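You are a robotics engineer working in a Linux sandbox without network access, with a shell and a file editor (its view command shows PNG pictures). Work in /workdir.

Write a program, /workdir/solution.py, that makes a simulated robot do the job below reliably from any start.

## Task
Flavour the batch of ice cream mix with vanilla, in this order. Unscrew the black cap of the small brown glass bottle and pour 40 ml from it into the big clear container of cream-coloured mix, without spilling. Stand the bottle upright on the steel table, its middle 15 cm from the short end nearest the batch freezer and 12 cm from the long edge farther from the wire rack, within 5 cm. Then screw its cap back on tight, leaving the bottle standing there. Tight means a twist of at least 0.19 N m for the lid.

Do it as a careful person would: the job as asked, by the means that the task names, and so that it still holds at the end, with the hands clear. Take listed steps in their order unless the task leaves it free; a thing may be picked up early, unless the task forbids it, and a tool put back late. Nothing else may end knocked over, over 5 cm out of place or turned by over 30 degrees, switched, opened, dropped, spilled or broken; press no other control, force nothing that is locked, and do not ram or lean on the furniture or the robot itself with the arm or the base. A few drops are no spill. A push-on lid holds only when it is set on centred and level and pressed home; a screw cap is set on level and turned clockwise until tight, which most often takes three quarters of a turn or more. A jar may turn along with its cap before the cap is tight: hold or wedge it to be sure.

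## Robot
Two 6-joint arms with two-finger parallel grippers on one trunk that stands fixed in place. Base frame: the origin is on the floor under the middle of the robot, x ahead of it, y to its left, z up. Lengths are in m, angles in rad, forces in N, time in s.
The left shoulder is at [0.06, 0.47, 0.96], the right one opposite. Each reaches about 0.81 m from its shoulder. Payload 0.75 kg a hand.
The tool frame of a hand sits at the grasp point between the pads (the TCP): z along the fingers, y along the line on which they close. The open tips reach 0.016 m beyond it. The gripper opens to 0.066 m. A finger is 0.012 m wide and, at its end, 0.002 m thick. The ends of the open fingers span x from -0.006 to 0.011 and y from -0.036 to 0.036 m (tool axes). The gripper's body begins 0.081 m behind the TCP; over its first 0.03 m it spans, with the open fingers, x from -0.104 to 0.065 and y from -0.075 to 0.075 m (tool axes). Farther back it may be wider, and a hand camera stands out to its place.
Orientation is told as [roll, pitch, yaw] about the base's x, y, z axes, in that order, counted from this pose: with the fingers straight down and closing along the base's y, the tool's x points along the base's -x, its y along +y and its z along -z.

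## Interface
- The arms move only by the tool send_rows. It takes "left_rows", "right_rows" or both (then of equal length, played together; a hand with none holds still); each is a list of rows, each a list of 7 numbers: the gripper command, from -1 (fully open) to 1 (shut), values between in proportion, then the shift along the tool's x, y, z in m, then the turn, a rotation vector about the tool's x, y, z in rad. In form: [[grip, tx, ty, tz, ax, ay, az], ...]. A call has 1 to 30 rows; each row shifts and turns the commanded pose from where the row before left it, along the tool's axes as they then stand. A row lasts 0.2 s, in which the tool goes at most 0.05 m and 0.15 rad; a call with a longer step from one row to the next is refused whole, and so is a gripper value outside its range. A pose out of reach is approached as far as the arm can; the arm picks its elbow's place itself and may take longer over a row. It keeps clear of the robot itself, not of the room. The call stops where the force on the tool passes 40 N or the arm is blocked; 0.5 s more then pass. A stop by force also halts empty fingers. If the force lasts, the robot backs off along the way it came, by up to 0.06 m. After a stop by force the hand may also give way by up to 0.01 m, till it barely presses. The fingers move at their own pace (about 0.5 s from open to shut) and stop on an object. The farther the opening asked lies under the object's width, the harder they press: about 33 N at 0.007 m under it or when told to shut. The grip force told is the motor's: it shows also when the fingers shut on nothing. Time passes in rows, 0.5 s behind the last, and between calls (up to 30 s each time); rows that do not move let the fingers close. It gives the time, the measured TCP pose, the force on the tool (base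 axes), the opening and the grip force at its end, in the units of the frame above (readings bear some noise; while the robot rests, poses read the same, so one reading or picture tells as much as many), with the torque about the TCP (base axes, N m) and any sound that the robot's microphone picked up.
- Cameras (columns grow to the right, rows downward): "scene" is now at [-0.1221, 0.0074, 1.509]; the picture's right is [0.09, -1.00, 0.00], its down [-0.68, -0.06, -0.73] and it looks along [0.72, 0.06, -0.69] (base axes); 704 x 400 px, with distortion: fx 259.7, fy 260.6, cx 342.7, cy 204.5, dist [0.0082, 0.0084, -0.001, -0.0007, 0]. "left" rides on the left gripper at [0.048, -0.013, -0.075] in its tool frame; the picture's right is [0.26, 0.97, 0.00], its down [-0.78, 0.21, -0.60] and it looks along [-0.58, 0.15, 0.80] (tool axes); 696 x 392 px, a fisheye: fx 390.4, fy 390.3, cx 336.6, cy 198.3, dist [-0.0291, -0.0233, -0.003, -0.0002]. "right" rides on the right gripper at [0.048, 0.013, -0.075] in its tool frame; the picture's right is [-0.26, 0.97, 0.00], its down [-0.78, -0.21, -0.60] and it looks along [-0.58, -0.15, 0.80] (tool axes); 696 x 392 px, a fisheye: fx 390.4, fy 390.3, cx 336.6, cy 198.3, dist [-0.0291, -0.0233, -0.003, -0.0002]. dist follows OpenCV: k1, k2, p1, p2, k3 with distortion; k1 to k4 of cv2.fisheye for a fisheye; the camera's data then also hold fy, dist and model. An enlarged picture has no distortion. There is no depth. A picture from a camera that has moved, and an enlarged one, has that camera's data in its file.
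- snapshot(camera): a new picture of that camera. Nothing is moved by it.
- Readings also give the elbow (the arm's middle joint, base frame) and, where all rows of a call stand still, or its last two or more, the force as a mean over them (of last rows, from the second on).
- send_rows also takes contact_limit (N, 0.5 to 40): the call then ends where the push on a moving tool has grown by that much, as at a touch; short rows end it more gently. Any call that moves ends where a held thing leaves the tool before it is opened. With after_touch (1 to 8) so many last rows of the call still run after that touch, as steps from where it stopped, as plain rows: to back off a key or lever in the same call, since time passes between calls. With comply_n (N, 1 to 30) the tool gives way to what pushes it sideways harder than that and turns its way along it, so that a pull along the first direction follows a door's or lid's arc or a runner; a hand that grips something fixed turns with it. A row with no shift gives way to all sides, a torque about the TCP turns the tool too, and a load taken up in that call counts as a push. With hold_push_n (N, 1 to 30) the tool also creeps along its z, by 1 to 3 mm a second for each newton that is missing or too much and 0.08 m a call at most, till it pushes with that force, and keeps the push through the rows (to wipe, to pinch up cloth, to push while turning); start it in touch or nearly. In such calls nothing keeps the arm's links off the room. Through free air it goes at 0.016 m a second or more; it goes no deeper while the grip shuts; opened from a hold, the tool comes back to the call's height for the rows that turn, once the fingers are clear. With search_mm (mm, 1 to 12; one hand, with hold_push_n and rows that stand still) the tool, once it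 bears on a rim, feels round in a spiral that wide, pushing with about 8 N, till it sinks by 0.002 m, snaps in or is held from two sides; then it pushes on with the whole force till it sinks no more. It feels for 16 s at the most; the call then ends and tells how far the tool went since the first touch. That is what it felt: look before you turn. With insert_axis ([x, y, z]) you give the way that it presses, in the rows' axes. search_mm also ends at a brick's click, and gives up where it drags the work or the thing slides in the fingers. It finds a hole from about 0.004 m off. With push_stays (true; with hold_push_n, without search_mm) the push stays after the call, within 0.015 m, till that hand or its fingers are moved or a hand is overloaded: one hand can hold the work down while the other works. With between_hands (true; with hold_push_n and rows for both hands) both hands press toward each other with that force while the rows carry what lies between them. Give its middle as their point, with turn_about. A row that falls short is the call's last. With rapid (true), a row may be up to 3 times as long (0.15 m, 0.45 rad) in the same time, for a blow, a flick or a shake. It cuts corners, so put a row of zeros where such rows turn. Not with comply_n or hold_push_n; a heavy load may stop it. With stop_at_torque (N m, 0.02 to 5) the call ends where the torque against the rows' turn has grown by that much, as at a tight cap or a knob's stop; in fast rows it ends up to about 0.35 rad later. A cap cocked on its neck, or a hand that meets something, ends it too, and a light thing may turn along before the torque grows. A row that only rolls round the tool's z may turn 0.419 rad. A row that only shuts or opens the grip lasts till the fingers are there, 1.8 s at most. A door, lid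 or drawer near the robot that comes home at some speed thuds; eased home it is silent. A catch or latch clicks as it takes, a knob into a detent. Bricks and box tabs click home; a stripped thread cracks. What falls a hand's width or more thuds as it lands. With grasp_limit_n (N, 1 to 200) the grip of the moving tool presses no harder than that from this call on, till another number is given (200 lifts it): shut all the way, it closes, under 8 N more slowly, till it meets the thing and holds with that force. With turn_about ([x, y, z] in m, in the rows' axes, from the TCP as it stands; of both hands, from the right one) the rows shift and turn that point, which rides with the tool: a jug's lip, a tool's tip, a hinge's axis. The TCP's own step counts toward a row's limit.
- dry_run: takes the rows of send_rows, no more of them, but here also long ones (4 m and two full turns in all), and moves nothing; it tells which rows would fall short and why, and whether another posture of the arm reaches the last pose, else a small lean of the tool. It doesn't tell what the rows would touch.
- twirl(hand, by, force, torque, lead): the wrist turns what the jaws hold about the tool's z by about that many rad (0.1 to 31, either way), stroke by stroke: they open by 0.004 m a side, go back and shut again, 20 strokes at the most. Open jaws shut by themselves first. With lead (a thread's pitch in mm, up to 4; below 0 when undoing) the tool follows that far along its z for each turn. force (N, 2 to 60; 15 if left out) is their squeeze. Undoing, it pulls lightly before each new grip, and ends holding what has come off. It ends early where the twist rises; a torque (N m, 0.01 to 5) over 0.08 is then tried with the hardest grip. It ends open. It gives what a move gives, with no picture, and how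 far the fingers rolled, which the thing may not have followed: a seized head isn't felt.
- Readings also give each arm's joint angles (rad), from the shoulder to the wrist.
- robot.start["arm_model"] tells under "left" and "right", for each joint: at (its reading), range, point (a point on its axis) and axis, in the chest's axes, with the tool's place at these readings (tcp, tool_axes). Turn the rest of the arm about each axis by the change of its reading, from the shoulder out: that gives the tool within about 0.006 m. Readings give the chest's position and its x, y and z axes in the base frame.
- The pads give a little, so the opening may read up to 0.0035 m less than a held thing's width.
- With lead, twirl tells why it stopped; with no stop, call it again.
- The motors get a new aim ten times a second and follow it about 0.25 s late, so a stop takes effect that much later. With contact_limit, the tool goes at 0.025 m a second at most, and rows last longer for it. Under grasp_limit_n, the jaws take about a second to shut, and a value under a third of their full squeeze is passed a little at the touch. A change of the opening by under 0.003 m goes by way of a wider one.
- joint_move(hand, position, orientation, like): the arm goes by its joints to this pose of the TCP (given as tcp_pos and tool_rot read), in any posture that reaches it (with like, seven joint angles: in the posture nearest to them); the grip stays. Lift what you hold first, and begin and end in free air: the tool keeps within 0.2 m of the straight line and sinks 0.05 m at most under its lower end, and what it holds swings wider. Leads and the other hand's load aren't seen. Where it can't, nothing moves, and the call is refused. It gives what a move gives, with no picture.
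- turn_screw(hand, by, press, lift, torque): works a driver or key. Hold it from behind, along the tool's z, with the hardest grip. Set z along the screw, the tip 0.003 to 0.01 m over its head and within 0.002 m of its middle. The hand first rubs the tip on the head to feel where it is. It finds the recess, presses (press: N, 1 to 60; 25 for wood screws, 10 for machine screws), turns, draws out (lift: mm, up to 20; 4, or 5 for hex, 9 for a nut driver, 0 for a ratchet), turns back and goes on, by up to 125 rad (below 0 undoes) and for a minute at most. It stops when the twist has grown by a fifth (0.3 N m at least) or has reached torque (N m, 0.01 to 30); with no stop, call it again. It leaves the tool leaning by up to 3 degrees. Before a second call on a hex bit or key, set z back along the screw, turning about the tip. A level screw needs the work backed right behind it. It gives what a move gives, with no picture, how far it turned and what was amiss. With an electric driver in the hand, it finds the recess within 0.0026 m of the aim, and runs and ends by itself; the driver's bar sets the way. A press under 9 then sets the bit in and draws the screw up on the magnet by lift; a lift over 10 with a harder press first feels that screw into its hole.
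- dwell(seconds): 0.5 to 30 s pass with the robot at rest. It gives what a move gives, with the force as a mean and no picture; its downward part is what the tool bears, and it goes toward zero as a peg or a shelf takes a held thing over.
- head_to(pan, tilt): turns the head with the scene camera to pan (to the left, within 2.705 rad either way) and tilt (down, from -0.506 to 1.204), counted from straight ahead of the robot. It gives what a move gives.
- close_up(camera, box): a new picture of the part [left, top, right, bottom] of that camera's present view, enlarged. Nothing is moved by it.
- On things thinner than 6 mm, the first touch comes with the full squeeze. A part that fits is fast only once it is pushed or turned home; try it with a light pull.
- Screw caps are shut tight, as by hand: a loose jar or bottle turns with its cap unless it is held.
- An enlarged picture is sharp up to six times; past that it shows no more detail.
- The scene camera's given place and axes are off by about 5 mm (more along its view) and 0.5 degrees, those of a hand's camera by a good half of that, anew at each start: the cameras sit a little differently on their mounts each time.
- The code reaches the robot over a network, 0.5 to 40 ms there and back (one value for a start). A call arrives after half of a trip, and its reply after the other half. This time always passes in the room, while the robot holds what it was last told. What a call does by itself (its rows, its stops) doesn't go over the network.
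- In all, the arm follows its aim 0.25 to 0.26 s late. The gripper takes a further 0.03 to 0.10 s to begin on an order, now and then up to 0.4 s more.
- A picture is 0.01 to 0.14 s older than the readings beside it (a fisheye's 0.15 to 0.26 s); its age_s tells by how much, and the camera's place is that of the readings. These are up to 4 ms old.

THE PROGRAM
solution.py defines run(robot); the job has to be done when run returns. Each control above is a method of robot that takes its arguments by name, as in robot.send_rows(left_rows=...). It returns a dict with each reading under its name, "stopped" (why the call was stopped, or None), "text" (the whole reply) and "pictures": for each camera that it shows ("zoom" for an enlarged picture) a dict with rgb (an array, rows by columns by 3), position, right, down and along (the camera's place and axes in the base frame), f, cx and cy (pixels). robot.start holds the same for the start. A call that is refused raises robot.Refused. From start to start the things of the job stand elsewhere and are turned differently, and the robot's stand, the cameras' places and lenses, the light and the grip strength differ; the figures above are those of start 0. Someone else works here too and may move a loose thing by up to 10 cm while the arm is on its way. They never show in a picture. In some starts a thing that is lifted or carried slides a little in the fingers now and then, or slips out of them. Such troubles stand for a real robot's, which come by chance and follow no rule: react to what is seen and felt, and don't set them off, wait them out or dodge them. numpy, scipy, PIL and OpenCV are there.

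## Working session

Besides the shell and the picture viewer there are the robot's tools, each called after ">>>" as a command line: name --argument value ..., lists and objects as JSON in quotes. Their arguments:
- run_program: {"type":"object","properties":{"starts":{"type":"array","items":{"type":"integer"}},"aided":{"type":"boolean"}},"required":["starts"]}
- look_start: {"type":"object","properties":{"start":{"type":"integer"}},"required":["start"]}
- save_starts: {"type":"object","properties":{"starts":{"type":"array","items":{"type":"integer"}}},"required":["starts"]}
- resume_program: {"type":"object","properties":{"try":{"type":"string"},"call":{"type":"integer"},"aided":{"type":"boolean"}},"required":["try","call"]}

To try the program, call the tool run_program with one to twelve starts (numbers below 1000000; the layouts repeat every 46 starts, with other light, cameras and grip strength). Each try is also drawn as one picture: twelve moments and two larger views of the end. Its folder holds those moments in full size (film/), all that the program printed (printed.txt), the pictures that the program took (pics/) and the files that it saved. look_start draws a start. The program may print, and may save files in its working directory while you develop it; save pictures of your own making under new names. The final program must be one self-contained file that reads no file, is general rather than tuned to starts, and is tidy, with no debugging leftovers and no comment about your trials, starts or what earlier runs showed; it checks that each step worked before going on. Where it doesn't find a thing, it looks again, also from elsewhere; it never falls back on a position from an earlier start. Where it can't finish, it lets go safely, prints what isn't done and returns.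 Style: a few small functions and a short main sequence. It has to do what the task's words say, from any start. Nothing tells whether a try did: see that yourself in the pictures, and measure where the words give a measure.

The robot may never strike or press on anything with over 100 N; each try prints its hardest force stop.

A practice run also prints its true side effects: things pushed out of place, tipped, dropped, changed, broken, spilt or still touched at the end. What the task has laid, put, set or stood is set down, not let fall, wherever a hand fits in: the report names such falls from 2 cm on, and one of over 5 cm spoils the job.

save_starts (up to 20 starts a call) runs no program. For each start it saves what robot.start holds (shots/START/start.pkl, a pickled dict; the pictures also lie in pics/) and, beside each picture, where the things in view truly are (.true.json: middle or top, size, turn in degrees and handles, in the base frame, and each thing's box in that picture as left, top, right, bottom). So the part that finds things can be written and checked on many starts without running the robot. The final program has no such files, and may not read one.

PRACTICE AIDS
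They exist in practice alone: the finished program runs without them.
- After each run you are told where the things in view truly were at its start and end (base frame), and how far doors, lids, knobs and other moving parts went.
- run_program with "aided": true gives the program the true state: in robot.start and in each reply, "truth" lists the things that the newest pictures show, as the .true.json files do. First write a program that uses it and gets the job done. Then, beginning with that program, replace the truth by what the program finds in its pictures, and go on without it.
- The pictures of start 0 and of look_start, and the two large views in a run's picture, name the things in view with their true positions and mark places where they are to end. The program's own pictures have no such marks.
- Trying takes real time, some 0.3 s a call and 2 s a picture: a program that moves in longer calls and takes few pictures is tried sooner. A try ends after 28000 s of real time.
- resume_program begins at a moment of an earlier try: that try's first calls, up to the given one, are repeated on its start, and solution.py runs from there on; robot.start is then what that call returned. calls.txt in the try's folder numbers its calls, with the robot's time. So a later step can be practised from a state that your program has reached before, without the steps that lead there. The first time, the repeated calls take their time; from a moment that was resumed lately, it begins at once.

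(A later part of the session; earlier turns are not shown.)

>>> run_program --starts '[0,1,4,5]' --aided true

```text
start 0: the program ran to its end; ended at 377 s after 284 calls; force stops 0; side effects: none; picture: runs/030_start0/film.png
truly, at the start (base frame, m): vanilla extract bottle middle [0.321, 0.051, 0.957], turned -145.0 degrees; clear mix container middle [0.545, -0.095, 1.032], turned 95.0 degrees; big white pail middle [0.45, 0.421, 1.007], turned -20.0 degrees; tall white ice cream tub middle [0.45, 0.421, 1.027], turned -90.0 degrees; white tasting spoon middle [0.471, 0.661, 0.951], turned -50.0 degrees; soap pump middle [0.479, 0.2, 1.066], slid to -0.0 (shut 0.0, open 0.013); white tasting spoon middle [0.48, 0.678, 0.946], turned -58.0 degrees; caramel-stained tasting spoon middle [0.491, 0.686, 0.943], turned -66.0 degrees; tub of tasting spoons middle [0.49, 0.688, 0.946], turned -90.0 degrees; lilac hand soap middle [0.475, 0.203, 0.965], turned 2.0 degrees; lid middle [0.321, 0.051, 1.021], turned -145.0 degrees; lid middle [0.745, 0.528, 1.183], turned -80.0 degrees
truly, at the end (base frame, m): vanilla extract bottle middle [0.326, -0.096, 0.957], turned 155.0 degrees; clear mix container middle [0.545, -0.095, 1.032], turned 95.0 degrees; soap pump middle [0.479, 0.2, 1.066], slid to -0.0 (shut 0.0, open 0.013); big white pail middle [0.45, 0.421, 1.007], turned -20.0 degrees; tall white ice cream tub middle [0.45, 0.421, 1.027], turned -90.0 degrees; lid middle [0.745, 0.528, 1.183], turned -80.0 degrees; lid middle [0.326, -0.096, 1.021], turned -30.0 degrees; lilac hand soap middle [0.475, 0.203, 0.965], turned 2.0 degrees
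truly, parts that move: soap pump slides from 0 (shut) to 13 (open) mm: -0 at the start, -0 to -0 on the way, -0 at the end
 look_at_load cap q 0.77 foot [0.0008, -0.0002, 0.0172] d mm [-0.5, 0.0, 0.6] axis [0.004, -0.001, -1.0]
[342.0 #261]   twist 2.80 -> turn 0.01 z 1.0298 T 0.05 w 0.0270 
[344.0 #262]   set_grip r -0.3 w 0.0430 F 0 (1)
[346.1 #263]   twist -2.79 -> turn 2.78 z 1.0220 T 0.00 w 0.0430 
[347.5 #264]   settle r [0.325, -0.093, 1.03] err [-0.1, -0.3, 0.0] [-0.0, -0.0, 0.5] q [0.96, 0.35, 0.0, 1.2, -0.0, 1.58, -2.79] F19 (1)
[348.6 #265]   set_grip r 1.0 w 0.0272 F 33 (1)
[348.6 #266]   STOPPED send_rows stopped in row 17 (right hand): the torque grew by the amount asked; the commanded pose is now the measured one
[352.8 #266]   twist 2.79 -> turn 0.93 z 1.0291 T -0.39 w 0.0270 True
[352.8 #266] SNUG  
[353.5 #267]   twist 0.03 -> turn 0.93 z 1.0291 T -0.05 w 0.0270 
[354.3 #268]   twist 0.03 -> turn 0.92 z 1.0291 T 0.31 w 0.0270 
[355.0 #269]   twist 0.03 -> turn 0.90 z 1.0291 T 0.42 w 0.0270 
[355.8 #270]   twist 0.03 -> turn 0.87 z 1.0291 T 0.41 w 0.0270 
[356.5 #271]   twist 0.03 -> turn 0.84 z 1.0290 T 0.44 w 0.0270 
[357.3 #272]   twist 0.03 -> turn 0.81 z 1.0290 T 0.41 w 0.0270 
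[358.0 #273]   twist 0.03 -> turn 0.78 z 1.0290 T 0.47 w 0.0270 
[358.8 #274]   twist 0.03 -> turn 0.76 z 1.0291 T 0.58 w 0.0269 
[358.8 #274] LET_GO
[359.9 #275]   set_grip r -1.0 w 0.0659 F 0 (1)
[361.5 #276]   settle r [0.324, -0.093, 1.094] err [-0.7, -0.1, -0.6] [0.3, 0.3, 0.3] q [0.96, 0.39, 0.0, 0.91, 0.01, 1.84, -0.73] F25 (1)
[362.7 #277]   swing r [0.232, -0.224, 1.204] err [4.3, 7.7, -8.9] [-0.8, 0.9, 0.1] q [0.96, -0.05, 0.0, 1.17, 0.0, 2.05, -0.73] F17 (1)
[365.0 #278]   swing r [0.267, -0.176, 1.34] err [4.2, 6.6, -9.7] [-1.7, 1.1, -0.0] q [0.96, -0.52, 0.0, 1.65, -0.01, 0.69, 0.0] F14 (1)
[366.5 #279]   swing r [0.404, -0.364, 1.34] err [5.3, 3.9, -8.4] [-0.5, 1.3, 0.1] q [0.31, -0.52, 0.0, 1.65, -0.01, 0.68, 0.01] F11 (1)
[367.7 #280]   set_grip l -1.0 w 0.0659 F 0 (1)
[370.0 #281]   settle l [0.317, -0.064, 0.96] err [1.8, 1.6, 1.9] [0.0, 0.3, 0.4] q [1.12, 0.4, 0.0, 1.88, 0.02, -0.44, -0.05] F17 (1)
[372.8 #282]   settle l [0.258, 0.057, 0.997] err [-0.7, 1.3, 4.4] [-0.9, 0.1, -0.0] q [1.13, -0.04, 0.0, 2.38, 0.01, -0.52, -0.04] F14 (1)
[374.8 #283]   swing l [0.215, 0.145, 1.34] err [4.0, -7.7, -13.7] [1.9, 0.7, 0.2] q [1.13, -0.52, 0.0, 1.66, -0.01, 0.67, 0.01] F9 (1)
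[376.5 #284]   swing l [0.404, 0.364, 1.34] err [6.6, -2.9, -10.3] [0.6, 1.6, -0.3] q [0.3, -0.52, 0.0, 1.66, 0.01, 0.68, -0.01] F4 (1)
Poured 45 ml; the bottle stands at its place, its cap tight.

start 1: the program ran to its end; ended at 247 s after 241 calls; force stops 0; side effects: vanilla extract is still touched; picture: runs/030_start1/film.png
truly, at the start (base frame, m): vanilla extract bottle middle [0.32, -0.126, 0.957], turned -124.0 degrees; clear mix container middle [0.563, -0.253, 1.032], turned -171.0 degrees; big white pail middle [0.45, 0.321, 1.007], turned -20.0 degrees; tall white ice cream tub middle [0.45, 0.321, 1.027], turned -90.0 degrees; white tasting spoon middle [0.471, 0.561, 0.951], turned -50.0 degrees; white tasting spoon middle [0.48, 0.578, 0.946], turned -58.0 degrees; caramel-stained tasting spoon middle [0.491, 0.586, 0.943], turned -66.0 degrees; tub of tasting spoons middle [0.49, 0.588, 0.946], turned -90.0 degrees; white tasting spoon middle [0.504, 0.589, 0.946], turned -74.0 degrees; white tasting spoon middle [0.524, 0.585, 0.952], turned -81.0 degrees; lid middle [0.32, -0.126, 1.021], turned -124.0 degrees; soap pump middle [0.479, 0.1, 1.066], slid to -0.0 (shut 0.0, open 0.013); lid middle [0.745, 0.428, 1.183], turned -80.0 degrees
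truly, at the end (base frame, m): vanilla extract bottle middle [0.304, -0.148, 1.468], turned 164.0 degrees; clear mix container middle [0.563, -0.253, 1.032], turned -171.0 degrees; big white pail middle [0.45, 0.321, 1.007], turned -20.0 degrees; tall white ice cream tub middle [0.45, 0.321, 1.027], turned -90.0 degrees; lid middle [0.745, 0.428, 1.183], turned -80.0 degrees; soap pump middle [0.479, 0.1, 1.066], slid to -0.0 (shut 0.0, open 0.013)
truly, parts that move: soap pump slides from 0 (shut) to 13 (open) mm: -0 at the start, -0 to -0 on the way, -0 at the end
le r [0.32, -0.129, 1.505] err [-0.4, -0.2, -40.0] [-0.1, 0.1, -0.1] q [0.78, 0.21, 0.0, 0.2, -2.82, -1.44, 3.03] F1 (9)
[196.9 #176]   REFUSED joint_move it found no way there; nothing moved
[203.6 #185]   settle r [0.32, -0.129, 1.505] err [0.1, -1.1, -40.3] [0.0, 0.1, 0.0] q [0.77, 0.21, 0.0, 0.21, -2.82, -1.44, 3.03] F3 (9)
[203.6 #185] POUR
        TRUE clear m [0.563, -0.253, 1.032] yaw -171.0 tilt 0
[203.6 #186]   find_container 1.88 [0.567, -0.256, 0.89]
        TRUE clear m [0.563, -0.253, 1.032] yaw -171.0 tilt 0
[203.6 #188]   fit 19 spot open q 0.00 foot [0.3262, -0.1443, 0.8903] d mm [4.8, -12.4, 0.0] axis [0.0, -0.0, 1.0]
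[203.6 #188]   find_bottle -0.53 [0.523, 0.167, 0.89]
        TRUE clear m [0.563, -0.253, 1.032] yaw -171.0 tilt 0
[208.5 #192]   fit 20 spot open q 0.04 foot [0.3298, -0.1222, 0.8903] d mm [8.5, 9.7, 0.0] axis [0.0, 0.0, 1.0]
[208.5 #192]   find_bottle -0.12 [0.514, 0.168, 0.89]
        TRUE clear m [0.563, -0.253, 1.032] yaw -171.0 tilt 0
[213.1 #196]   fit 21 spot open q 0.00 foot [0.3228, -0.1427, 0.8903] d mm [1.4, -10.8, 0.0] axis [-0.0, -0.0, 1.0]
[213.1 #196]   find_bottle -0.44 [0.249, 0.343, 0.89]
        TRUE clear m [0.563, -0.253, 1.032] yaw -171.0 tilt 0
[217.6 #200]   fit 22 spot open q 0.03 foot [0.3202, -0.1457, 0.8903] d mm [-1.2, -13.8, -0.0] axis [0.0, 0.0, 1.0]
[217.6 #200]   find_bottle -0.51 [0.263, 0.344, 0.89]
Could not pour the vanilla: the bottle is not to be seen standing.
[217.6 #200] LET_GO
[220.6 #201]   set_grip l -1.0 w 0.0659 F 0 (1)
[220.6 #201] STAND_BOTTLE right [0.351, -0.204, 0.89]
[220.6 #202]   REFUSED joint_move it found no way there; nothing moved
[227.3 #211]   settle r [0.32, -0.131, 1.505] err [0.1, -0.1, -40.2] [-0.1, 0.1, 0.1] q [0.78, 0.21, 0.0, 0.2, -2.83, -1.44, 3.04] F4 (9)
[227.3 #212]   REFUSED joint_move it found no way there; nothing moved
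[234.0 #221]   settle r [0.32, -0.131, 1.505] err [-2.7, -4.1, -36.1] [0.3, -0.5, -0.0] q [0.77, 0.19, 0.0, 0.22, -2.83, -1.44, 3.04] F5 (9)
[234.0 #222]   REFUSED joint_move it found no way there; nothing moved
[240.7 #231]   settle r [0.317, -0.135, 1.509] err [0.5, -0.2, -41.2] [-0.2, 0.4, -0.5] q [0.78, 0.19, 0.0, 0.22, -2.84, -1.44, 3.05] F8 (9)
[240.7 #232]   REFUSED joint_move it found no way there; nothing moved
[247.4 #241]   settle r [0.318, -0.135, 1.507] err [-4.5, -4.7, -34.7] [0.5, -0.5, 0.0] q [0.78, 0.18, 0.0, 0.23, -2.84, -1.44, 3.04] F4 (9)
Not done: pour the vanilla, stand the bottle at its place, screw the cap on

start 4: the program ran to its end; ended at 702 s after 541 calls; force stops 0; side effects: none; picture: runs/030_start4/film.png
truly, at the start (base frame, m): vanilla extract bottle middle [0.3, 0.229, 0.957], turned -139.0 degrees; clear mix container middle [0.572, 0.122, 1.032], turned 146.0 degrees; soap pump middle [0.479, 0.35, 1.066], slid to -0.0 (shut 0.0, open 0.013); big white pail middle [0.45, 0.571, 1.007], turned -20.0 degrees; tall white ice cream tub middle [0.45, 0.571, 1.027], turned -90.0 degrees; lid middle [0.3, 0.229, 1.021], turned -139.0 degrees; lilac hand soap middle [0.475, 0.353, 0.965], turned 2.0 degrees; white spatula middle [0.716, 0.471, 1.011], turned -70.0 degrees; short white ice cream tub middle [0.7, 0.465, 0.998], turned -90.0 degrees
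truly, at the end (base frame, m): vanilla extract bottle middle [0.344, 0.053, 0.957], turned 47.0 degrees; clear mix container middle [0.572, 0.122, 1.032], turned 146.0 degrees; soap pump middle [0.479, 0.35, 1.066], slid to -0.0 (shut 0.0, open 0.013); lilac hand soap middle [0.475, 0.353, 0.965], turned 2.0 degrees; big white pail middle [0.45, 0.571, 1.007], turned -20.0 degrees; tall white ice cream tub middle [0.45, 0.571, 1.027], turned -90.0 degrees
truly, parts that move: soap pump slides from 0 (shut) to 13 (open) mm: -0 at the start, -0 to -0 on the way, -0 at the end
] F15 (7)
[651.4 #499]   set_grip r 1.0 w 0.0563 F 33 (1)
[651.4 #499] SET_CAP 
[659.2 #509]   settle l [0.365, 0.19, 1.091] err [-7.0, -7.1, -3.6] [-3.5, -1.4, 148.4] q [0.78, 0.19, 0.0, 1.24, -0.03, 1.7, -3.06] F3 (10)
Could not screw the cap on: the left arm does not get where it should.
[666.4 #519] LET_GO
[667.5 #520]   set_grip r -1.0 w 0.0660 F 0 (1)
[669.6 #521]   settle r [0.33, 0.018, 0.975] err [0.6, 0.6, -0.3] [0.2, -0.2, 0.1] q [1.06, 0.32, 0.0, 2.03, -0.02, -0.57, 0.06] F17 (1)
[672.3 #522]   settle r [0.265, -0.102, 1.004] err [1.0, -0.5, 7.0] [0.9, -0.6, -0.4] q [1.06, -0.14, 0.0, 2.51, -0.01, -0.61, 0.05] F16 (1)
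[674.4 #523]   swing r [0.237, -0.156, 1.34] err [5.1, 8.1, -15.1] [-1.4, 1.2, 0.0] q [1.05, -0.52, 0.0, 1.67, 0.01, 0.66, -0.01] F9 (1)
[676.0 #524]   swing r [0.404, -0.364, 1.34] err [7.9, 4.0, -14.7] [-0.6, 2.2, 0.6] q [0.3, -0.52, 0.0, 1.66, 0.01, 0.68, -0.01] F10 (1)
[676.0 #524] LAY_CAP
[676.0 #524]   cap_place [0.362, 0.193, 0.89] (0)
[676.0 #524]   free_turns [-2.7, -0.5]
[677.1 #525]   settle l [0.362, 0.193, 1.076] err [0.1, -0.9, 1.6] [-0.6, -0.8, 0.4] q [0.75, 0.16, 0.0, 1.31, -0.02, 1.65, -3.06] F22 (1)
[678.7 #526]   settle l [0.362, 0.193, 1.076] err [-1.5, 3.3, 3.6] [-0.2, 0.4, 0.4] q [0.74, 0.16, 0.0, 1.3, -0.01, 1.68, -2.69] F19 (1)
[683.3 #529]   settle l [0.362, 0.193, 0.922] err [-0.9, 1.1, -2.3] [0.6, 0.6, 0.4] q [0.75, 0.25, 0.0, 1.72, -0.02, 1.18, -2.68] F9 (3)
      down [0.3646, 0.1918, 0.9201] lag 1.1900 F [ 12.3 -10.9   0.3]
      down [0.362, 0.1923, 0.9156] lag 1.2007 F [ 2.6 -0.9  5.4]
      down [0.3622, 0.1926, 0.9111] lag 1.2011 F [ 2.3 -2.9  5.2]
      down [0.362, 0.1936, 0.9073] lag 1.2016 F [ 3.  -1.5  7.1]
      down [0.3625, 0.1932, 0.9068] lag 1.2055 F [ 7.3 -4.9 17.7]
[691.0 #535]   touch_down l 0.0004 at [0.3587, 0.1962, 0.907] (6)
[692.9 #536]   set_grip l -1.0 w 0.0660 F 0 (1)
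[695.9 #537]   settle l [0.359, 0.195, 1.094] err [2.2, -2.1, 18.2] [-1.1, -0.8, -0.2] q [0.74, 0.18, 0.0, 1.17, 0.0, 1.77, -2.72] F19 (1)
[696.9 #538]   swing l [0.281, 0.267, 1.204] err [5.4, -5.7, -8.2] [0.8, 1.0, -0.0] q [0.74, -0.06, 0.0, 1.17, 0.0, 2.05, -2.72] F16 (1)
[699.6 #539]   swing l [0.325, 0.226, 1.34] err [5.8, -4.8, -7.9] [1.2, 0.9, 0.1] q [0.74, -0.52, 0.0, 1.65, -0.0, 0.68, 0.0] F15 (1)
[700.8 #540]   swing l [0.404, 0.364, 1.34] err [4.9, -3.9, -7.3] [0.4, 1.3, -0.5] q [0.3, -0.52, 0.0, 1.65, 0.01, 0.68, -0.01] F5 (1)
[701.7 #541]   set_grip l -1.0 w 0.0660 F 0 (1)
Not done: screw the cap on

start 5: the program ran to its end; ended at 398 s after 311 calls; force stops 0; side effects: none; picture: runs/030_start5/film.png
truly, at the start (base frame, m): vanilla extract bottle middle [0.491, 0.037, 0.957], turned -3.0 degrees; clear mix container middle [0.633, -0.23, 1.032], turned 127.0 degrees
truly, at the end (base frame, m): vanilla extract bottle middle [0.416, -0.095, 0.957], turned 122.0 degrees; clear mix container middle [0.633, -0.23, 1.032], turned 127.0 degrees; prep table right end top [0.983, 0.12, 0.89], turned -135.0 degrees; lid middle [0.416, -0.095, 1.021], turned 169.0 degrees
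truly, parts that move: soap pump slides from 0 (shut) to 13 (open) mm: -0 at the start, -0 to -0 on the way, -0 at the end
0.891] d mm [-0.7, 0.2, -0.2] axis [-0.022, 0.014, 1.0]
[357.4 #285]   fit 41 look_at_load cap q 0.62 foot [0.0, -0.0002, 0.018] d mm [-0.4, -0.1, 0.4] axis [0.02, -0.007, -1.0]
[365.0 #287]   twist 3.70 -> turn -0.89 z 1.0302 T 0.01 w 0.0270 
[366.1 #288]   set_grip r -0.3 w 0.0429 F 0 (1)
[369.0 #289]   twist -3.70 -> turn 2.79 z 1.0255 T -0.05 w 0.0429 
[372.1 #292]   settle r [0.416, -0.094, 1.03] err [0.6, 0.9, -1.4] [-0.0, 0.1, -0.1] q [0.82, 0.63, 0.0, 0.74, -0.03, 1.77, -2.78] F4 (3)
[373.2 #293]   set_grip r 1.0 w 0.0270 F 33 (1)
[373.2 #294]   STOPPED send_rows stopped in row 9 (right hand): the torque grew by the amount asked; the commanded pose is now the measured one
[375.7 #294]   twist 3.69 -> turn 1.83 z 1.0284 T -0.39 w 0.0270 True
[375.7 #294] SNUG  
[376.4 #295]   twist 0.03 -> turn 1.83 z 1.0285 T -0.05 w 0.0270 
[377.2 #296]   twist 0.03 -> turn 1.82 z 1.0285 T 0.29 w 0.0270 
[377.9 #297]   twist 0.03 -> turn 1.80 z 1.0285 T 0.49 w 0.0270 
[378.6 #298]   twist 0.03 -> turn 1.77 z 1.0286 T 0.43 w 0.0270 
[379.3 #299]   twist 0.03 -> turn 1.74 z 1.0285 T 0.35 w 0.0270 
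[380.1 #300]   twist 0.03 -> turn 1.72 z 1.0285 T 0.49 w 0.0270 
[380.8 #301]   twist 0.03 -> turn 1.69 z 1.0285 T 0.52 w 0.0270 
[380.8 #301] LET_GO
[381.9 #302]   set_grip r -1.0 w 0.0659 F 0 (1)
[383.4 #303]   settle r [0.418, -0.095, 1.094] err [-2.1, 1.5, -1.7] [0.1, 0.4, 0.5] q [0.81, 0.62, 0.0, 0.53, 0.01, 1.88, -1.66] F13 (1)
[384.9 #304]   swing r [0.267, -0.253, 1.204] err [5.6, 6.5, -7.3] [-0.8, 0.8, 0.1] q [0.81, -0.05, 0.0, 1.16, 0.0, 2.05, -1.66] F18 (1)
[387.1 #305]   swing r [0.308, -0.209, 1.34] err [4.3, 5.0, -7.8] [-1.3, 0.9, 0.1] q [0.81, -0.52, 0.0, 1.65, -0.0, 0.68, -0.0] F14 (1)
[388.4 #306]   swing r [0.404, -0.364, 1.34] err [5.7, 3.5, -8.2] [-0.6, 1.1, 0.4] q [0.3, -0.52, 0.0, 1.66, 0.0, 0.68, -0.0] F9 (1)
[389.6 #307]   set_grip l -1.0 w 0.0659 F 0 (1)
[391.9 #308]   settle l [0.396, -0.067, 0.967] err [0.8, 0.4, -0.7] [0.4, 0.4, 0.1] q [1.01, 0.51, 0.0, 1.7, -0.02, -0.41, -0.03] F19 (1)
[394.6 #309]   settle l [0.324, 0.05, 0.998] err [0.3, 2.2, 4.4] [-0.6, -0.5, 0.1] q [1.0, 0.09, 0.0, 2.26, -0.03, -0.57, -0.03] F15 (1)
[396.7 #310]   swing l [0.255, 0.167, 1.34] err [6.2, -7.9, -14.8] [1.6, 1.0, 0.3] q [1.0, -0.52, 0.0, 1.67, -0.01, 0.67, 0.01] F8 (1)
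[398.2 #311]   swing l [0.404, 0.364, 1.34] err [7.6, -4.5, -12.8] [0.6, 1.9, -0.3] q [0.3, -0.52, 0.0, 1.66, -0.0, 0.68, 0.0] F4 (1)
Poured 42 ml; the bottle stands at its place, its cap tight.
```

```bash
cd /workdir && ./show 030_start1 '^\[|Could' | grep -n -B14 -A10 -m1 REFUSED | cut -c1-190; ./show 030_start0 'liquid|tip|neck|look_at_load cap|down|touch' | cut -c1-150
```

```text
72-[106.5 #72] LIFT_BOTTLE right
73-[106.5 #72] HOLD_BOTTLE right
74-[108.7 #73]   swing r [0.28, -0.185, 1.34] err [5.5, 3.9, -9.1] [-1.2, 1.0, -0.3] q [0.91, -0.52, 0.0, 1.65, -0.0, 0.68, 0.0] F12 (1)
75-[111.0 #74]   swing r [0.273, -0.225, 1.085] err [2.7, 1.1, -4.7] [-0.7, 0.5, -0.4] q [0.53, -0.65, 0.0, 2.6, -1.38, -0.55, 1.22] F12 (1)
76-[113.8 #76]   settle r [0.273, -0.225, 0.985] err [-0.4, -0.5, 0.5] [0.5, 0.7, -0.3] q [0.53, -0.34, 0.0, 2.82, -0.78, -0.84, 0.47] F16 (2)
77-[114.9 #78]   fit 8 close_in open q 0.97 foot [0.3178, -0.1271, 0.8835] d mm [-3.6, 4.8, -6.8] axis [0.035, 0.042, 0.998]
78-[117.1 #79]   settle r [0.294, -0.173, 0.97] err [0.3, -0.5, -1.2] [-0.4, 0.3, 0.1] q [0.72, -0.14, 0.0, 2.66, -0.54, -0.73, 0.33] F12 (1)
79-[118.1 #81]   fit 9 close_in open q 0.98 foot [0.318, -0.1275, 0.8847] d mm [0.2, -0.4, 1.3] axis [0.028, 0.033, 0.999]
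80-[119.7 #82]   settle r [0.31, -0.144, 0.962] err [1.0, -0.1, 1.3] [-0.0, -0.1, 0.2] q [0.76, -0.02, 0.0, 2.56, -0.46, -0.76, 0.27] F13 (1)
81-[120.8 #84]   fit 10 close_in open q 0.89 foot [0.3183, -0.1267, 0.8857] d mm [0.3, 0.8, 0.9] axis [0.021, 0.023, 1.0]
82-[124.8 #87]   settle r [0.321, -0.122, 0.957] err [1.3, 0.3, 0.2] [-0.1, -0.1, 0.2] q [0.8, 0.07, 0.0, 2.48, -0.41, -0.78, 0.23] F10 (3)
83-[125.9 #88]   set_grip r 1.0 w 0.0543 F 33 (1)
84-[125.9 #88]   liquid_surface level 0.0842 up [0.017, 0.026, 1.0] clear 0.58 vol 193.0
85-[127.5 #89]   settle r [0.322, -0.122, 0.982] err [-0.8, -0.1, -7.2] [-0.6, 1.4, 0.0] q [0.8, -0.0, 0.0, 2.47, -0.47, -0.67, 0.32] F18 (1)
86:[127.5 #90]   REFUSED joint_move it found no way there; nothing moved
87-[128.9 #91]   settle r [0.322, -0.122, 1.015] err [0.8, 0.6, 0.1] [0.1, -0.4, 0.0] q [0.8, -0.12, 0.0, 2.42, -0.59, -0.53, 0.45] F17 (1)
88-[128.9 #92]   REFUSED joint_move it found no way there; nothing moved
89-[130.2 #93]   settle r [0.322, -0.122, 1.055] err [-0.9, -1.0, -0.4] [-0.0, -0.1, 0.0] q [0.8, -0.22, 0.0, 2.35, -0.79, -0.41, 0.68] F14 (1)
90-[130.2 #94]   REFUSED joint_move it found no way there; nothing moved
91-[131.6 #95]   settle r [0.322, -0.122, 1.095] err [-0.5, 0.1, -0.1] [0.1, -0.1, 0.1] q [0.8, -0.29, 0.0, 2.27, -1.12, -0.32, 1.03] F11 (1)
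92-[131.6 #96]   REFUSED joint_move it found no way there; nothing moved
93-[133.0 #97]   settle r [0.321, -0.122, 1.135] err [0.3, -0.7, 0.6] [0.1, -0.0, 0.2] q [0.79, -0.34, 0.0, 2.17, -1.59, -0.3, 1.52] F10 (1)
94-Could not pour the vanilla: the right arm finds no way.
95-[133.0 #97] LET_GO
96-[133.9 #98]   set_grip l -1.0 w 0.0659 F 0 (1)
[ 41.4 #33]   fit 5 look_at_load capped q 0.90 foot [0.0711, 0.0004, 0.0116] d mm [0.6, 0.4, -0.4] axis [-0.978, -0.001, -0.209]
      down [0.2866, -0.0111, 0.977] lag 1.0192 F [-0.8  0.7  3.5]
      down [0.2883, -0.012, 0.9725] lag 1.0187 F [1.7 1.2 4.6]
      down [0.2876, -0.0128, 0.9679] lag 1.0193 F [2.5 1.8 5.4]
      down [0.2859, -0.0112, 0.9636] lag 1.0193 F [-0.1  2.2  4.7]
      down [0.2877, -0.0114, 0.9639] lag 1.0237 F [0.  0.8 7. ]
[ 51.1 #41]   touch_down r -0.0003 at [0.2877, -0.0115, 0.9639] (6)
      down [0.3686, -0.2108, 0.925] lag 1.1316 F [-5.5 -4.   1.5]
      down [0.3682, -0.2112, 0.923] lag 1.1336 F [1.4 0.9 4.6]
      down [0.367, -0.2117, 0.9182] lag 1.1328 F [-2.4 -1.8  2.8]
      down [0.3671, -0.2117, 0.9133] lag 1.1324 F [3.  1.4 6.4]
      down [0.368, -0.211, 0.9088] lag 1.1330 F [0.  0.4 6.5]
      down [0.3684, -0.2108, 0.9082] lag 1.1368 F [ 3.   3.8 15.9]
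[153.6 #114]   touch_down r 0.0008 at [0.3684, -0.2108, 0.9082] (7)
[182.1 #138]   liquid_surface level 0.0836 up [0.009, -0.001, 1.0] clear 0.64 vol 191.6
[203.9 #152]   tip aim 76.1 reached 76.1 poured before 0.0 (4)
[207.7 #157]   liquid_surface level 0.0764 up [-0.972, -0.022, -0.235] clear 0.67 vol 174.5
[218.4 #161]   tip aim 78.1 reached 78.0 poured before 17.1 (4)
[222.3 #166]   liquid_surface level 0.0726 up [-0.972, -0.002, -0.234] clear 0.70 vol 165.5
[233.2 #170]   tip aim 79.3 reached 79.3 poured before 26.1 (4)
[234.7 #173]   liquid_surface level 0.0694 up [-0.972, 0.003, -0.234] clear 0.71 vol 157.9
[245.5 #177]   tip aim 80.0 reached 80.0 poured before 33.7 (4)
[248.1 #181]   liquid_surface level 0.0646 up [-0.972, 0.019, -0.233] clear 0.61 vol 146.5
      down [0.3255, -0.0899, 0.9761] lag 1.1313 F [2.8 1.4 5.8]
      down [0.3235, -0.0893, 0.9682] lag 1.1316 F [0.  2.2 5.8]
      down [0.3253, -0.0908, 0.9638] lag 1.1328 F [-2.5  1.2  6.2]
      down [0.3263, -0.0903, 0.9639] lag 1.1382 F [1.6 0.8 8.9]
[263.2 #193]   touch_down r -0.0007 at [0.3263, -0.0906, 0.9638] (5)
[310.5 #234]   fit 30 look_at_load cap q 0.68 foot [0.0013, -0.0002, 0.0166] d mm [1.3, -0.2, -2.4] axis [-0.008, -0.003, -1.0]
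[318.6 #243]   fit 33 set_cap neck q 0.85 foot [0.3275, -0.0909, 0.8891] d mm [-0.1, -0.3, 0.3] axis [-0.014, -0.009, 1.0]
[321.3 #246]   fit 34 set_cap neck q 0.97 foot [0.3271, -0.0912, 0.8903] d mm [-0.4, -0.4, 1.2] axis [-0.014, -0.01, 1.0]
      down [0.3242, -0.0931, 1.04] lag 1.2529 F [1.6 3.3 6.9]
      down [0.3243, -0.0933, 1.0341] lag 1.2393 F [ 8.7 14.8  6. ]
      down [0.3236, -0.0938, 1.0312] lag 1.2414 F [10.4 14.5  9.4]
      down [0.324, -0.0938, 1.031] lag 1.2574 F [-1.4 -2.9 10.5]
[333.9 #256]   touch_down r -0.0018 at [0.324, -0.0938, 1.031] (4)
[334.9 #258]   fit 35 set_cap neck q 1.00 foot [0.3275, -0.0915, 0.8901] d mm [0.4, -0.3, -0.2] axis [-0.014, -0.01, 1.0]
[336.1 #260]   fit 36 look_at_load cap q 0.77 foot [0.0008, -0.0002, 0.0172] d mm [-0.5, 0.0, 0.6] axis [0.004, -0.001, -1.0]
```

```bash
cd /workdir && ./show 030_start5 'liquid|tip|neck|look_at_load cap|touch|close_in' | cut -c1-150;  ./show 030_start4 'liquid|tip|Could|[A-Z]{4}_[A-Z]|free_turns' | cut -c1-150
```

```text
[ 25.8 #20]   fit 2 close_in capped q 0.80 foot [0.4925, 0.0359, 0.8876] d mm [12.7, -5.9, -2.4] axis [-0.029, -0.057, 0.998]
[ 29.9 #24]   fit 3 close_in capped q 0.73 foot [0.4924, 0.0372, 0.8886] d mm [-0.1, 1.3, 1.0] axis [-0.028, -0.056, 0.998]
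[ 32.6 #27]   fit 4 close_in capped q 0.90 foot [0.4913, 0.039, 0.8882] d mm [-1.1, 1.8, -0.4] axis [-0.019, -0.058, 0.998]
[ 46.4 #38]   fit 5 look_at_load capped q 0.88 foot [0.0694, -0.0002, 0.0135] d mm [-1.0, -0.2, 1.6] axis [-0.97, 0.001, -0.243]
[ 54.6 #45]   touch_down l -0.0018 at [0.3806, -0.0854, 0.9569] (6)
[ 72.7 #59]   fit 7 close_in capped q 0.71 foot [0.3836, -0.0819, 0.8882] d mm [12.1, -5.9, -1.7] axis [-0.019, 0.009, 1.0]
[ 76.6 #63]   fit 8 close_in capped q 0.77 foot [0.3838, -0.0807, 0.8908] d mm [0.2, 1.3, 2.6] axis [-0.017, 0.008, 1.0]
[ 89.8 #72]   fit 9 close_in capped q 0.82 foot [0.3833, -0.0847, 0.8875] d mm [11.8, -8.8, -2.4] axis [-0.042, -0.037, 0.998]
[ 93.0 #75]   fit 10 close_in capped q 0.76 foot [0.3849, -0.0844, 0.8893] d mm [1.6, 0.3, 1.8] axis [-0.055, -0.026, 0.998]
[ 95.6 #78]   fit 11 close_in capped q 0.74 foot [0.3824, -0.0805, 0.8881] d mm [-2.6, 4.0, -1.1] axis [-0.037, -0.044, 0.998]
[138.5 #104]   touch_down r -0.0033 at [0.4146, -0.2108, 0.9066] (8)
[154.1 #117]   fit 13 close_in open q 0.96 foot [0.3739, -0.0722, 0.8933] d mm [0.8, 4.5, 3.5] axis [0.04, -0.02, 0.999]
[156.9 #120]   fit 14 close_in open q 0.89 foot [0.3734, -0.0734, 0.8936] d mm [-0.5, -1.1, 0.3] axis [0.043, -0.022, 0.999]
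[159.4 #123]   fit 15 close_in open q 0.83 foot [0.3748, -0.0735, 0.8924] d mm [1.4, -0.1, -1.2] axis [0.029, -0.033, 0.999]
[162.4 #125]   liquid_surface level 0.0848 up [0.029, -0.033, 0.999] clear 0.49 vol 194.4
[184.0 #139]   tip aim 75.7 reached 75.2 poured before 0.0 (4)
[186.5 #143]   liquid_surface level 0.0834 up [-0.972, 0.021, -0.233] clear 0.39 vol 191.1
[197.4 #147]   tip aim 78.6 reached 78.0 poured before 3.3 (4)
[199.8 #151]   liquid_surface level 0.0728 up [-0.973, 0.02, -0.231] clear 0.47 vol 166.0
[210.5 #155]   tip aim 79.1 reached 79.1 poured before 28.5 (4)
[213.1 #159]   liquid_surface level 0.0694 up [-0.972, 0.02, -0.232] clear 0.50 vol 157.9
[223.8 #163]   tip aim 79.6 reached 78.8 poured before 36.6 (4)
[226.2 #167]   liquid_surface level 0.0696 up [-0.972, 0.015, -0.233] clear 0.50 vol 158.3
[236.8 #171]   tip aim 79.9 reached 79.6 poured before 36.1 (4)
[239.4 #175]   liquid_surface level 0.0670 up [-0.972, 0.02, -0.233] clear 0.49 vol 152.2
[255.1 #188]   touch_down r -0.0015 at [0.4151, -0.082, 0.9637] (6)
[274.7 #207]   fit 26 close_in cap q 0.89 foot [0.4146, -0.213, 0.8874] d mm [9.8, -8.0, -3.4] axis [-0.019, 0.013, 1.0]
[277.3 #210]   fit 27 close_in cap q 0.64 foot [0.4132, -0.2118, 0.8872] d mm [-1.3, 1.2, -0.2] axis [-0.018, 0.011, 1.0]
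[290.1 #219]   fit 28 close_in open q 0.85 foot [0.418, -0.0942, 0.8874] d mm [11.8, -8.8, -2.5] axis [-0.035, -0.049, 0.998]
[293.1 #222]   fit 29 close_in open q 0.87 foot [0.4176, -0.0912, 0.8882] d mm [-0.4, 3.0, 0.8] axis [-0.035, -0.053, 0.998]
[295.7 #225]   fit 30 close_in open q 0.82 foot [0.4179, -0.0892, 0.8874] d mm [0.3, 2.0, -0.8] axis [-0.039, -0.055, 0.998]
[302.7 #231]   fit 31 look_at_load cap q 0.62 foot [-0.0002, -0.0003, 0.0183] d mm [-0.2, -0.3, -0.7] axis [0.004, 0.004, -1.0]
[306.2 #235]   fit 32 close_in open q 0.87 foot [0.4185, -0.0931, 0.8895] d mm [12.3, -7.6, -1.2] axis [-0.017, 0.005, 1.0]
[310.0 #239]   fit 33 close_in open q 0.73 foot [0.4196, -0.0937, 0.8897] d mm [1.1, -0.6, 0.2] axis [-0.022, 0.014, 1.0]
[317.2 #246]   fit 34 set_cap neck q 0.89 foot [0.4195, -0.0942, 0.89] d mm [-0.1, -0.5, 0.2] axis [-0.022, 0.014, 1.0]
[320.0 #249]   fit 35 set_cap neck q 0.90 foot [0.4195, -0.094, 0.8915] d mm [-0.0, 0.2, 1.5] axis [-0.022, 0.014, 1.0]
[325.5 #253]   touch_down r 0.0054 at [0.4163, -0.0926, 1.0412] (4)
[326.5 #255]   fit 36 set_cap neck q 0.89 foot [0.4194, -0.0946, 0.8914] d mm [-0.1, -0.6, -0.1] axis [-0.023, 0.014, 1.0]
[327.7 #257]   fit 37 look_at_load cap q 0.66 foot [0.0004, -0.0001, 0.0176] d mm [0.6, 0.2, -0.7] axis [0.007, -0.008, -1.0]
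[331.8 #261]   fit 38 set_cap neck q 0.86 foot [0.4194, -0.0945, 0.8898] d mm [0.0, 0.0, -1.6] axis [-0.022, 0.014, 1.0]
[341.2 #270]   fit 39 set_cap neck q 0.90 foot [0.4196, -0.0947, 0.8912] d mm [0.1, -0.1, 1.4] axis [-0.022, 0.014, 1.0]
[355.2 #281]   touch_down r -0.0020 at [0.4148, -0.0929, 1.0327] (5)
[356.2 #283]   fit 40 set_cap neck q 0.92 foot [0.4189, -0.0944, 0.891] d mm [-0.7, 0.2, -0.2] axis [-0.022, 0.014, 1.0]
[357.4 #285]   fit 41 look_at_load cap q 0.62 foot [0.0, -0.0002, 0.018] d mm [-0.4, -0.1, 0.4] axis [0.02, -0.007, -1.0]
[ 13.2 #15] LIFT_BOTTLE left
[ 13.2 #15] HOLD_BOTTLE left
[ 38.0 #31] STAND_BOTTLE left [0.314, 0.201, 0.89]
[ 60.9 #50]   free_turns [-2.7, 0.2]
[ 60.9 #50] GRIP_TOP 
[ 76.4 #62] HOLD_BOTTLE right
[ 94.5 #78]   free_turns [-2.7, 0.2]
[125.0 #95]   free_turns [-2.7, 2.8]
[151.7 #112] LIFT_BOTTLE left
[151.7 #112] HOLD_BOTTLE left
[169.0 #127]   liquid_surface level 0.0836 up [0.023, -0.015, 1.0] clear 0.57 vol 191.6
[187.5 #140]   tip aim 76.1 reached 0.2 poured before 0.0 (4)
[189.8 #144]   liquid_surface level 0.0838 up [-0.977, -0.006, -0.213] clear 0.43 vol 192.1
[200.6 #148]   tip aim 76.4 reached 75.9 poured before -0.5 (4)
[203.1 #152]   liquid_surface level 0.0806 up [-0.974, -0.023, -0.225] clear 0.62 vol 184.5
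[213.7 #156]   tip aim 78.8 reached 78.0 poured before 7.1 (4)
[215.1 #159]   liquid_surface level 0.0736 up [-0.974, -0.027, -0.225] clear 0.71 vol 167.9
[225.7 #163]   tip aim 79.5 reached 79.2 poured before 23.8 (4)
[227.2 #166]   liquid_surface level 0.0714 up [-0.965, -0.042, -0.26] clear 0.71 vol 162.6
[238.0 #170]   tip aim 80.2 reached 79.5 poured before 29.0 (4)
[239.5 #173]   liquid_surface level 0.0698 up [-0.958, -0.038, -0.285] clear 0.72 vol 158.8
[250.4 #177]   tip aim 80.3 reached 80.1 poured before 32.8 (4)
[252.7 #181]   liquid_surface level 0.0678 up [-0.941, -0.013, -0.339] clear 0.31 vol 154.1
[263.7 #185]   tip aim 80.4 reached 80.1 poured before 37.5 (4)
[266.1 #189]   liquid_surface level 0.0684 up [-0.923, 0.095, -0.373] clear 0.31 vol 155.5
[276.6 #193]   tip aim 80.9 reached 80.4 poured before 36.1 (4)
[278.0 #196]   liquid_surface level 0.0686 up [-0.922, 0.096, -0.376] clear 0.31 vol 156.0
[288.5 #200]   tip aim 81.3 reached 80.7 poured before 35.6 (4)
[290.0 #203]   liquid_surface level 0.0710 up [-0.902, 0.095, -0.42] clear 0.27 vol 161.7
[300.9 #207]   tip aim 82.0 reached 81.7 poured before 29.9 (4)
[303.2 #211]   liquid_surface level 0.0714 up [-0.9, 0.09, -0.425] clear 0.40 vol 162.6
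[314.1 #215]   tip aim 83.1 reached 82.5 poured before 29.0 (4)
[315.5 #218]   liquid_surface level 0.0740 up [-0.875, 0.093, -0.474] clear 0.38 vol 168.8
[327.0 #222]   tip aim 84.4 reached 83.7 poured before 22.8 (4)
[328.6 #225]   liquid_surface level 0.0742 up [-0.879, 0.053, -0.474] clear 0.38 vol 169.3
[340.2 #229]   tip aim 85.6 reached 83.0 poured before 22.3 (4)
[342.7 #233]   liquid_surface level 0.0650 up [-0.886, -0.021, -0.464] clear 0.42 vol 147.4
[342.7 #234] STAND_BOTTLE left [0.342, 0.053, 0.89]
[367.9 #254] SCREW_ON
[367.9 #257]   free_turns [-2.7, 0.6]
[367.9 #257] TAKE_CAP
[367.9 #259]   free_turns [-2.7, 2.8]
[396.4 #278] HOLD_BOTTLE right
Could not screw the cap on: the right arm finds no way.
[407.8 #290]   free_turns [-2.7, -0.5]
[437.0 #307] SCREW_ON
[437.0 #310]   free_turns [-2.7, 0.6]
[437.0 #310] TAKE_CAP
[437.0 #312]   free_turns [-2.7, -0.4]
[455.2 #324] HOLD_BOTTLE right
Could not screw the cap on: the left arm does not get where it should.
[495.3 #363]   free_turns [-2.7, -0.5]
[520.8 #381] SCREW_ON
[520.8 #384]   free_turns [-2.7, 0.6]
[520.8 #384] TAKE_CAP
[520.8 #386]   free_turns [-2.7, -0.3]
[542.5 #402] HOLD_BOTTLE right
Could not screw the cap on: the left arm does not get where it should.
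[585.9 #444]   free_turns [-2.7, -0.5]
[611.9 #462] SCREW_ON
[611.9 #465]   free_turns [-2.7, 0.6]
[611.9 #465] TAKE_CAP
[611.9 #467]   free_turns [-2.7, -0.4]
[629.7 #479] HOLD_BOTTLE right
Could not screw the cap on: the left arm does not get where it should.
[676.0 #524]   free_turns [-2.7, -0.5]
```

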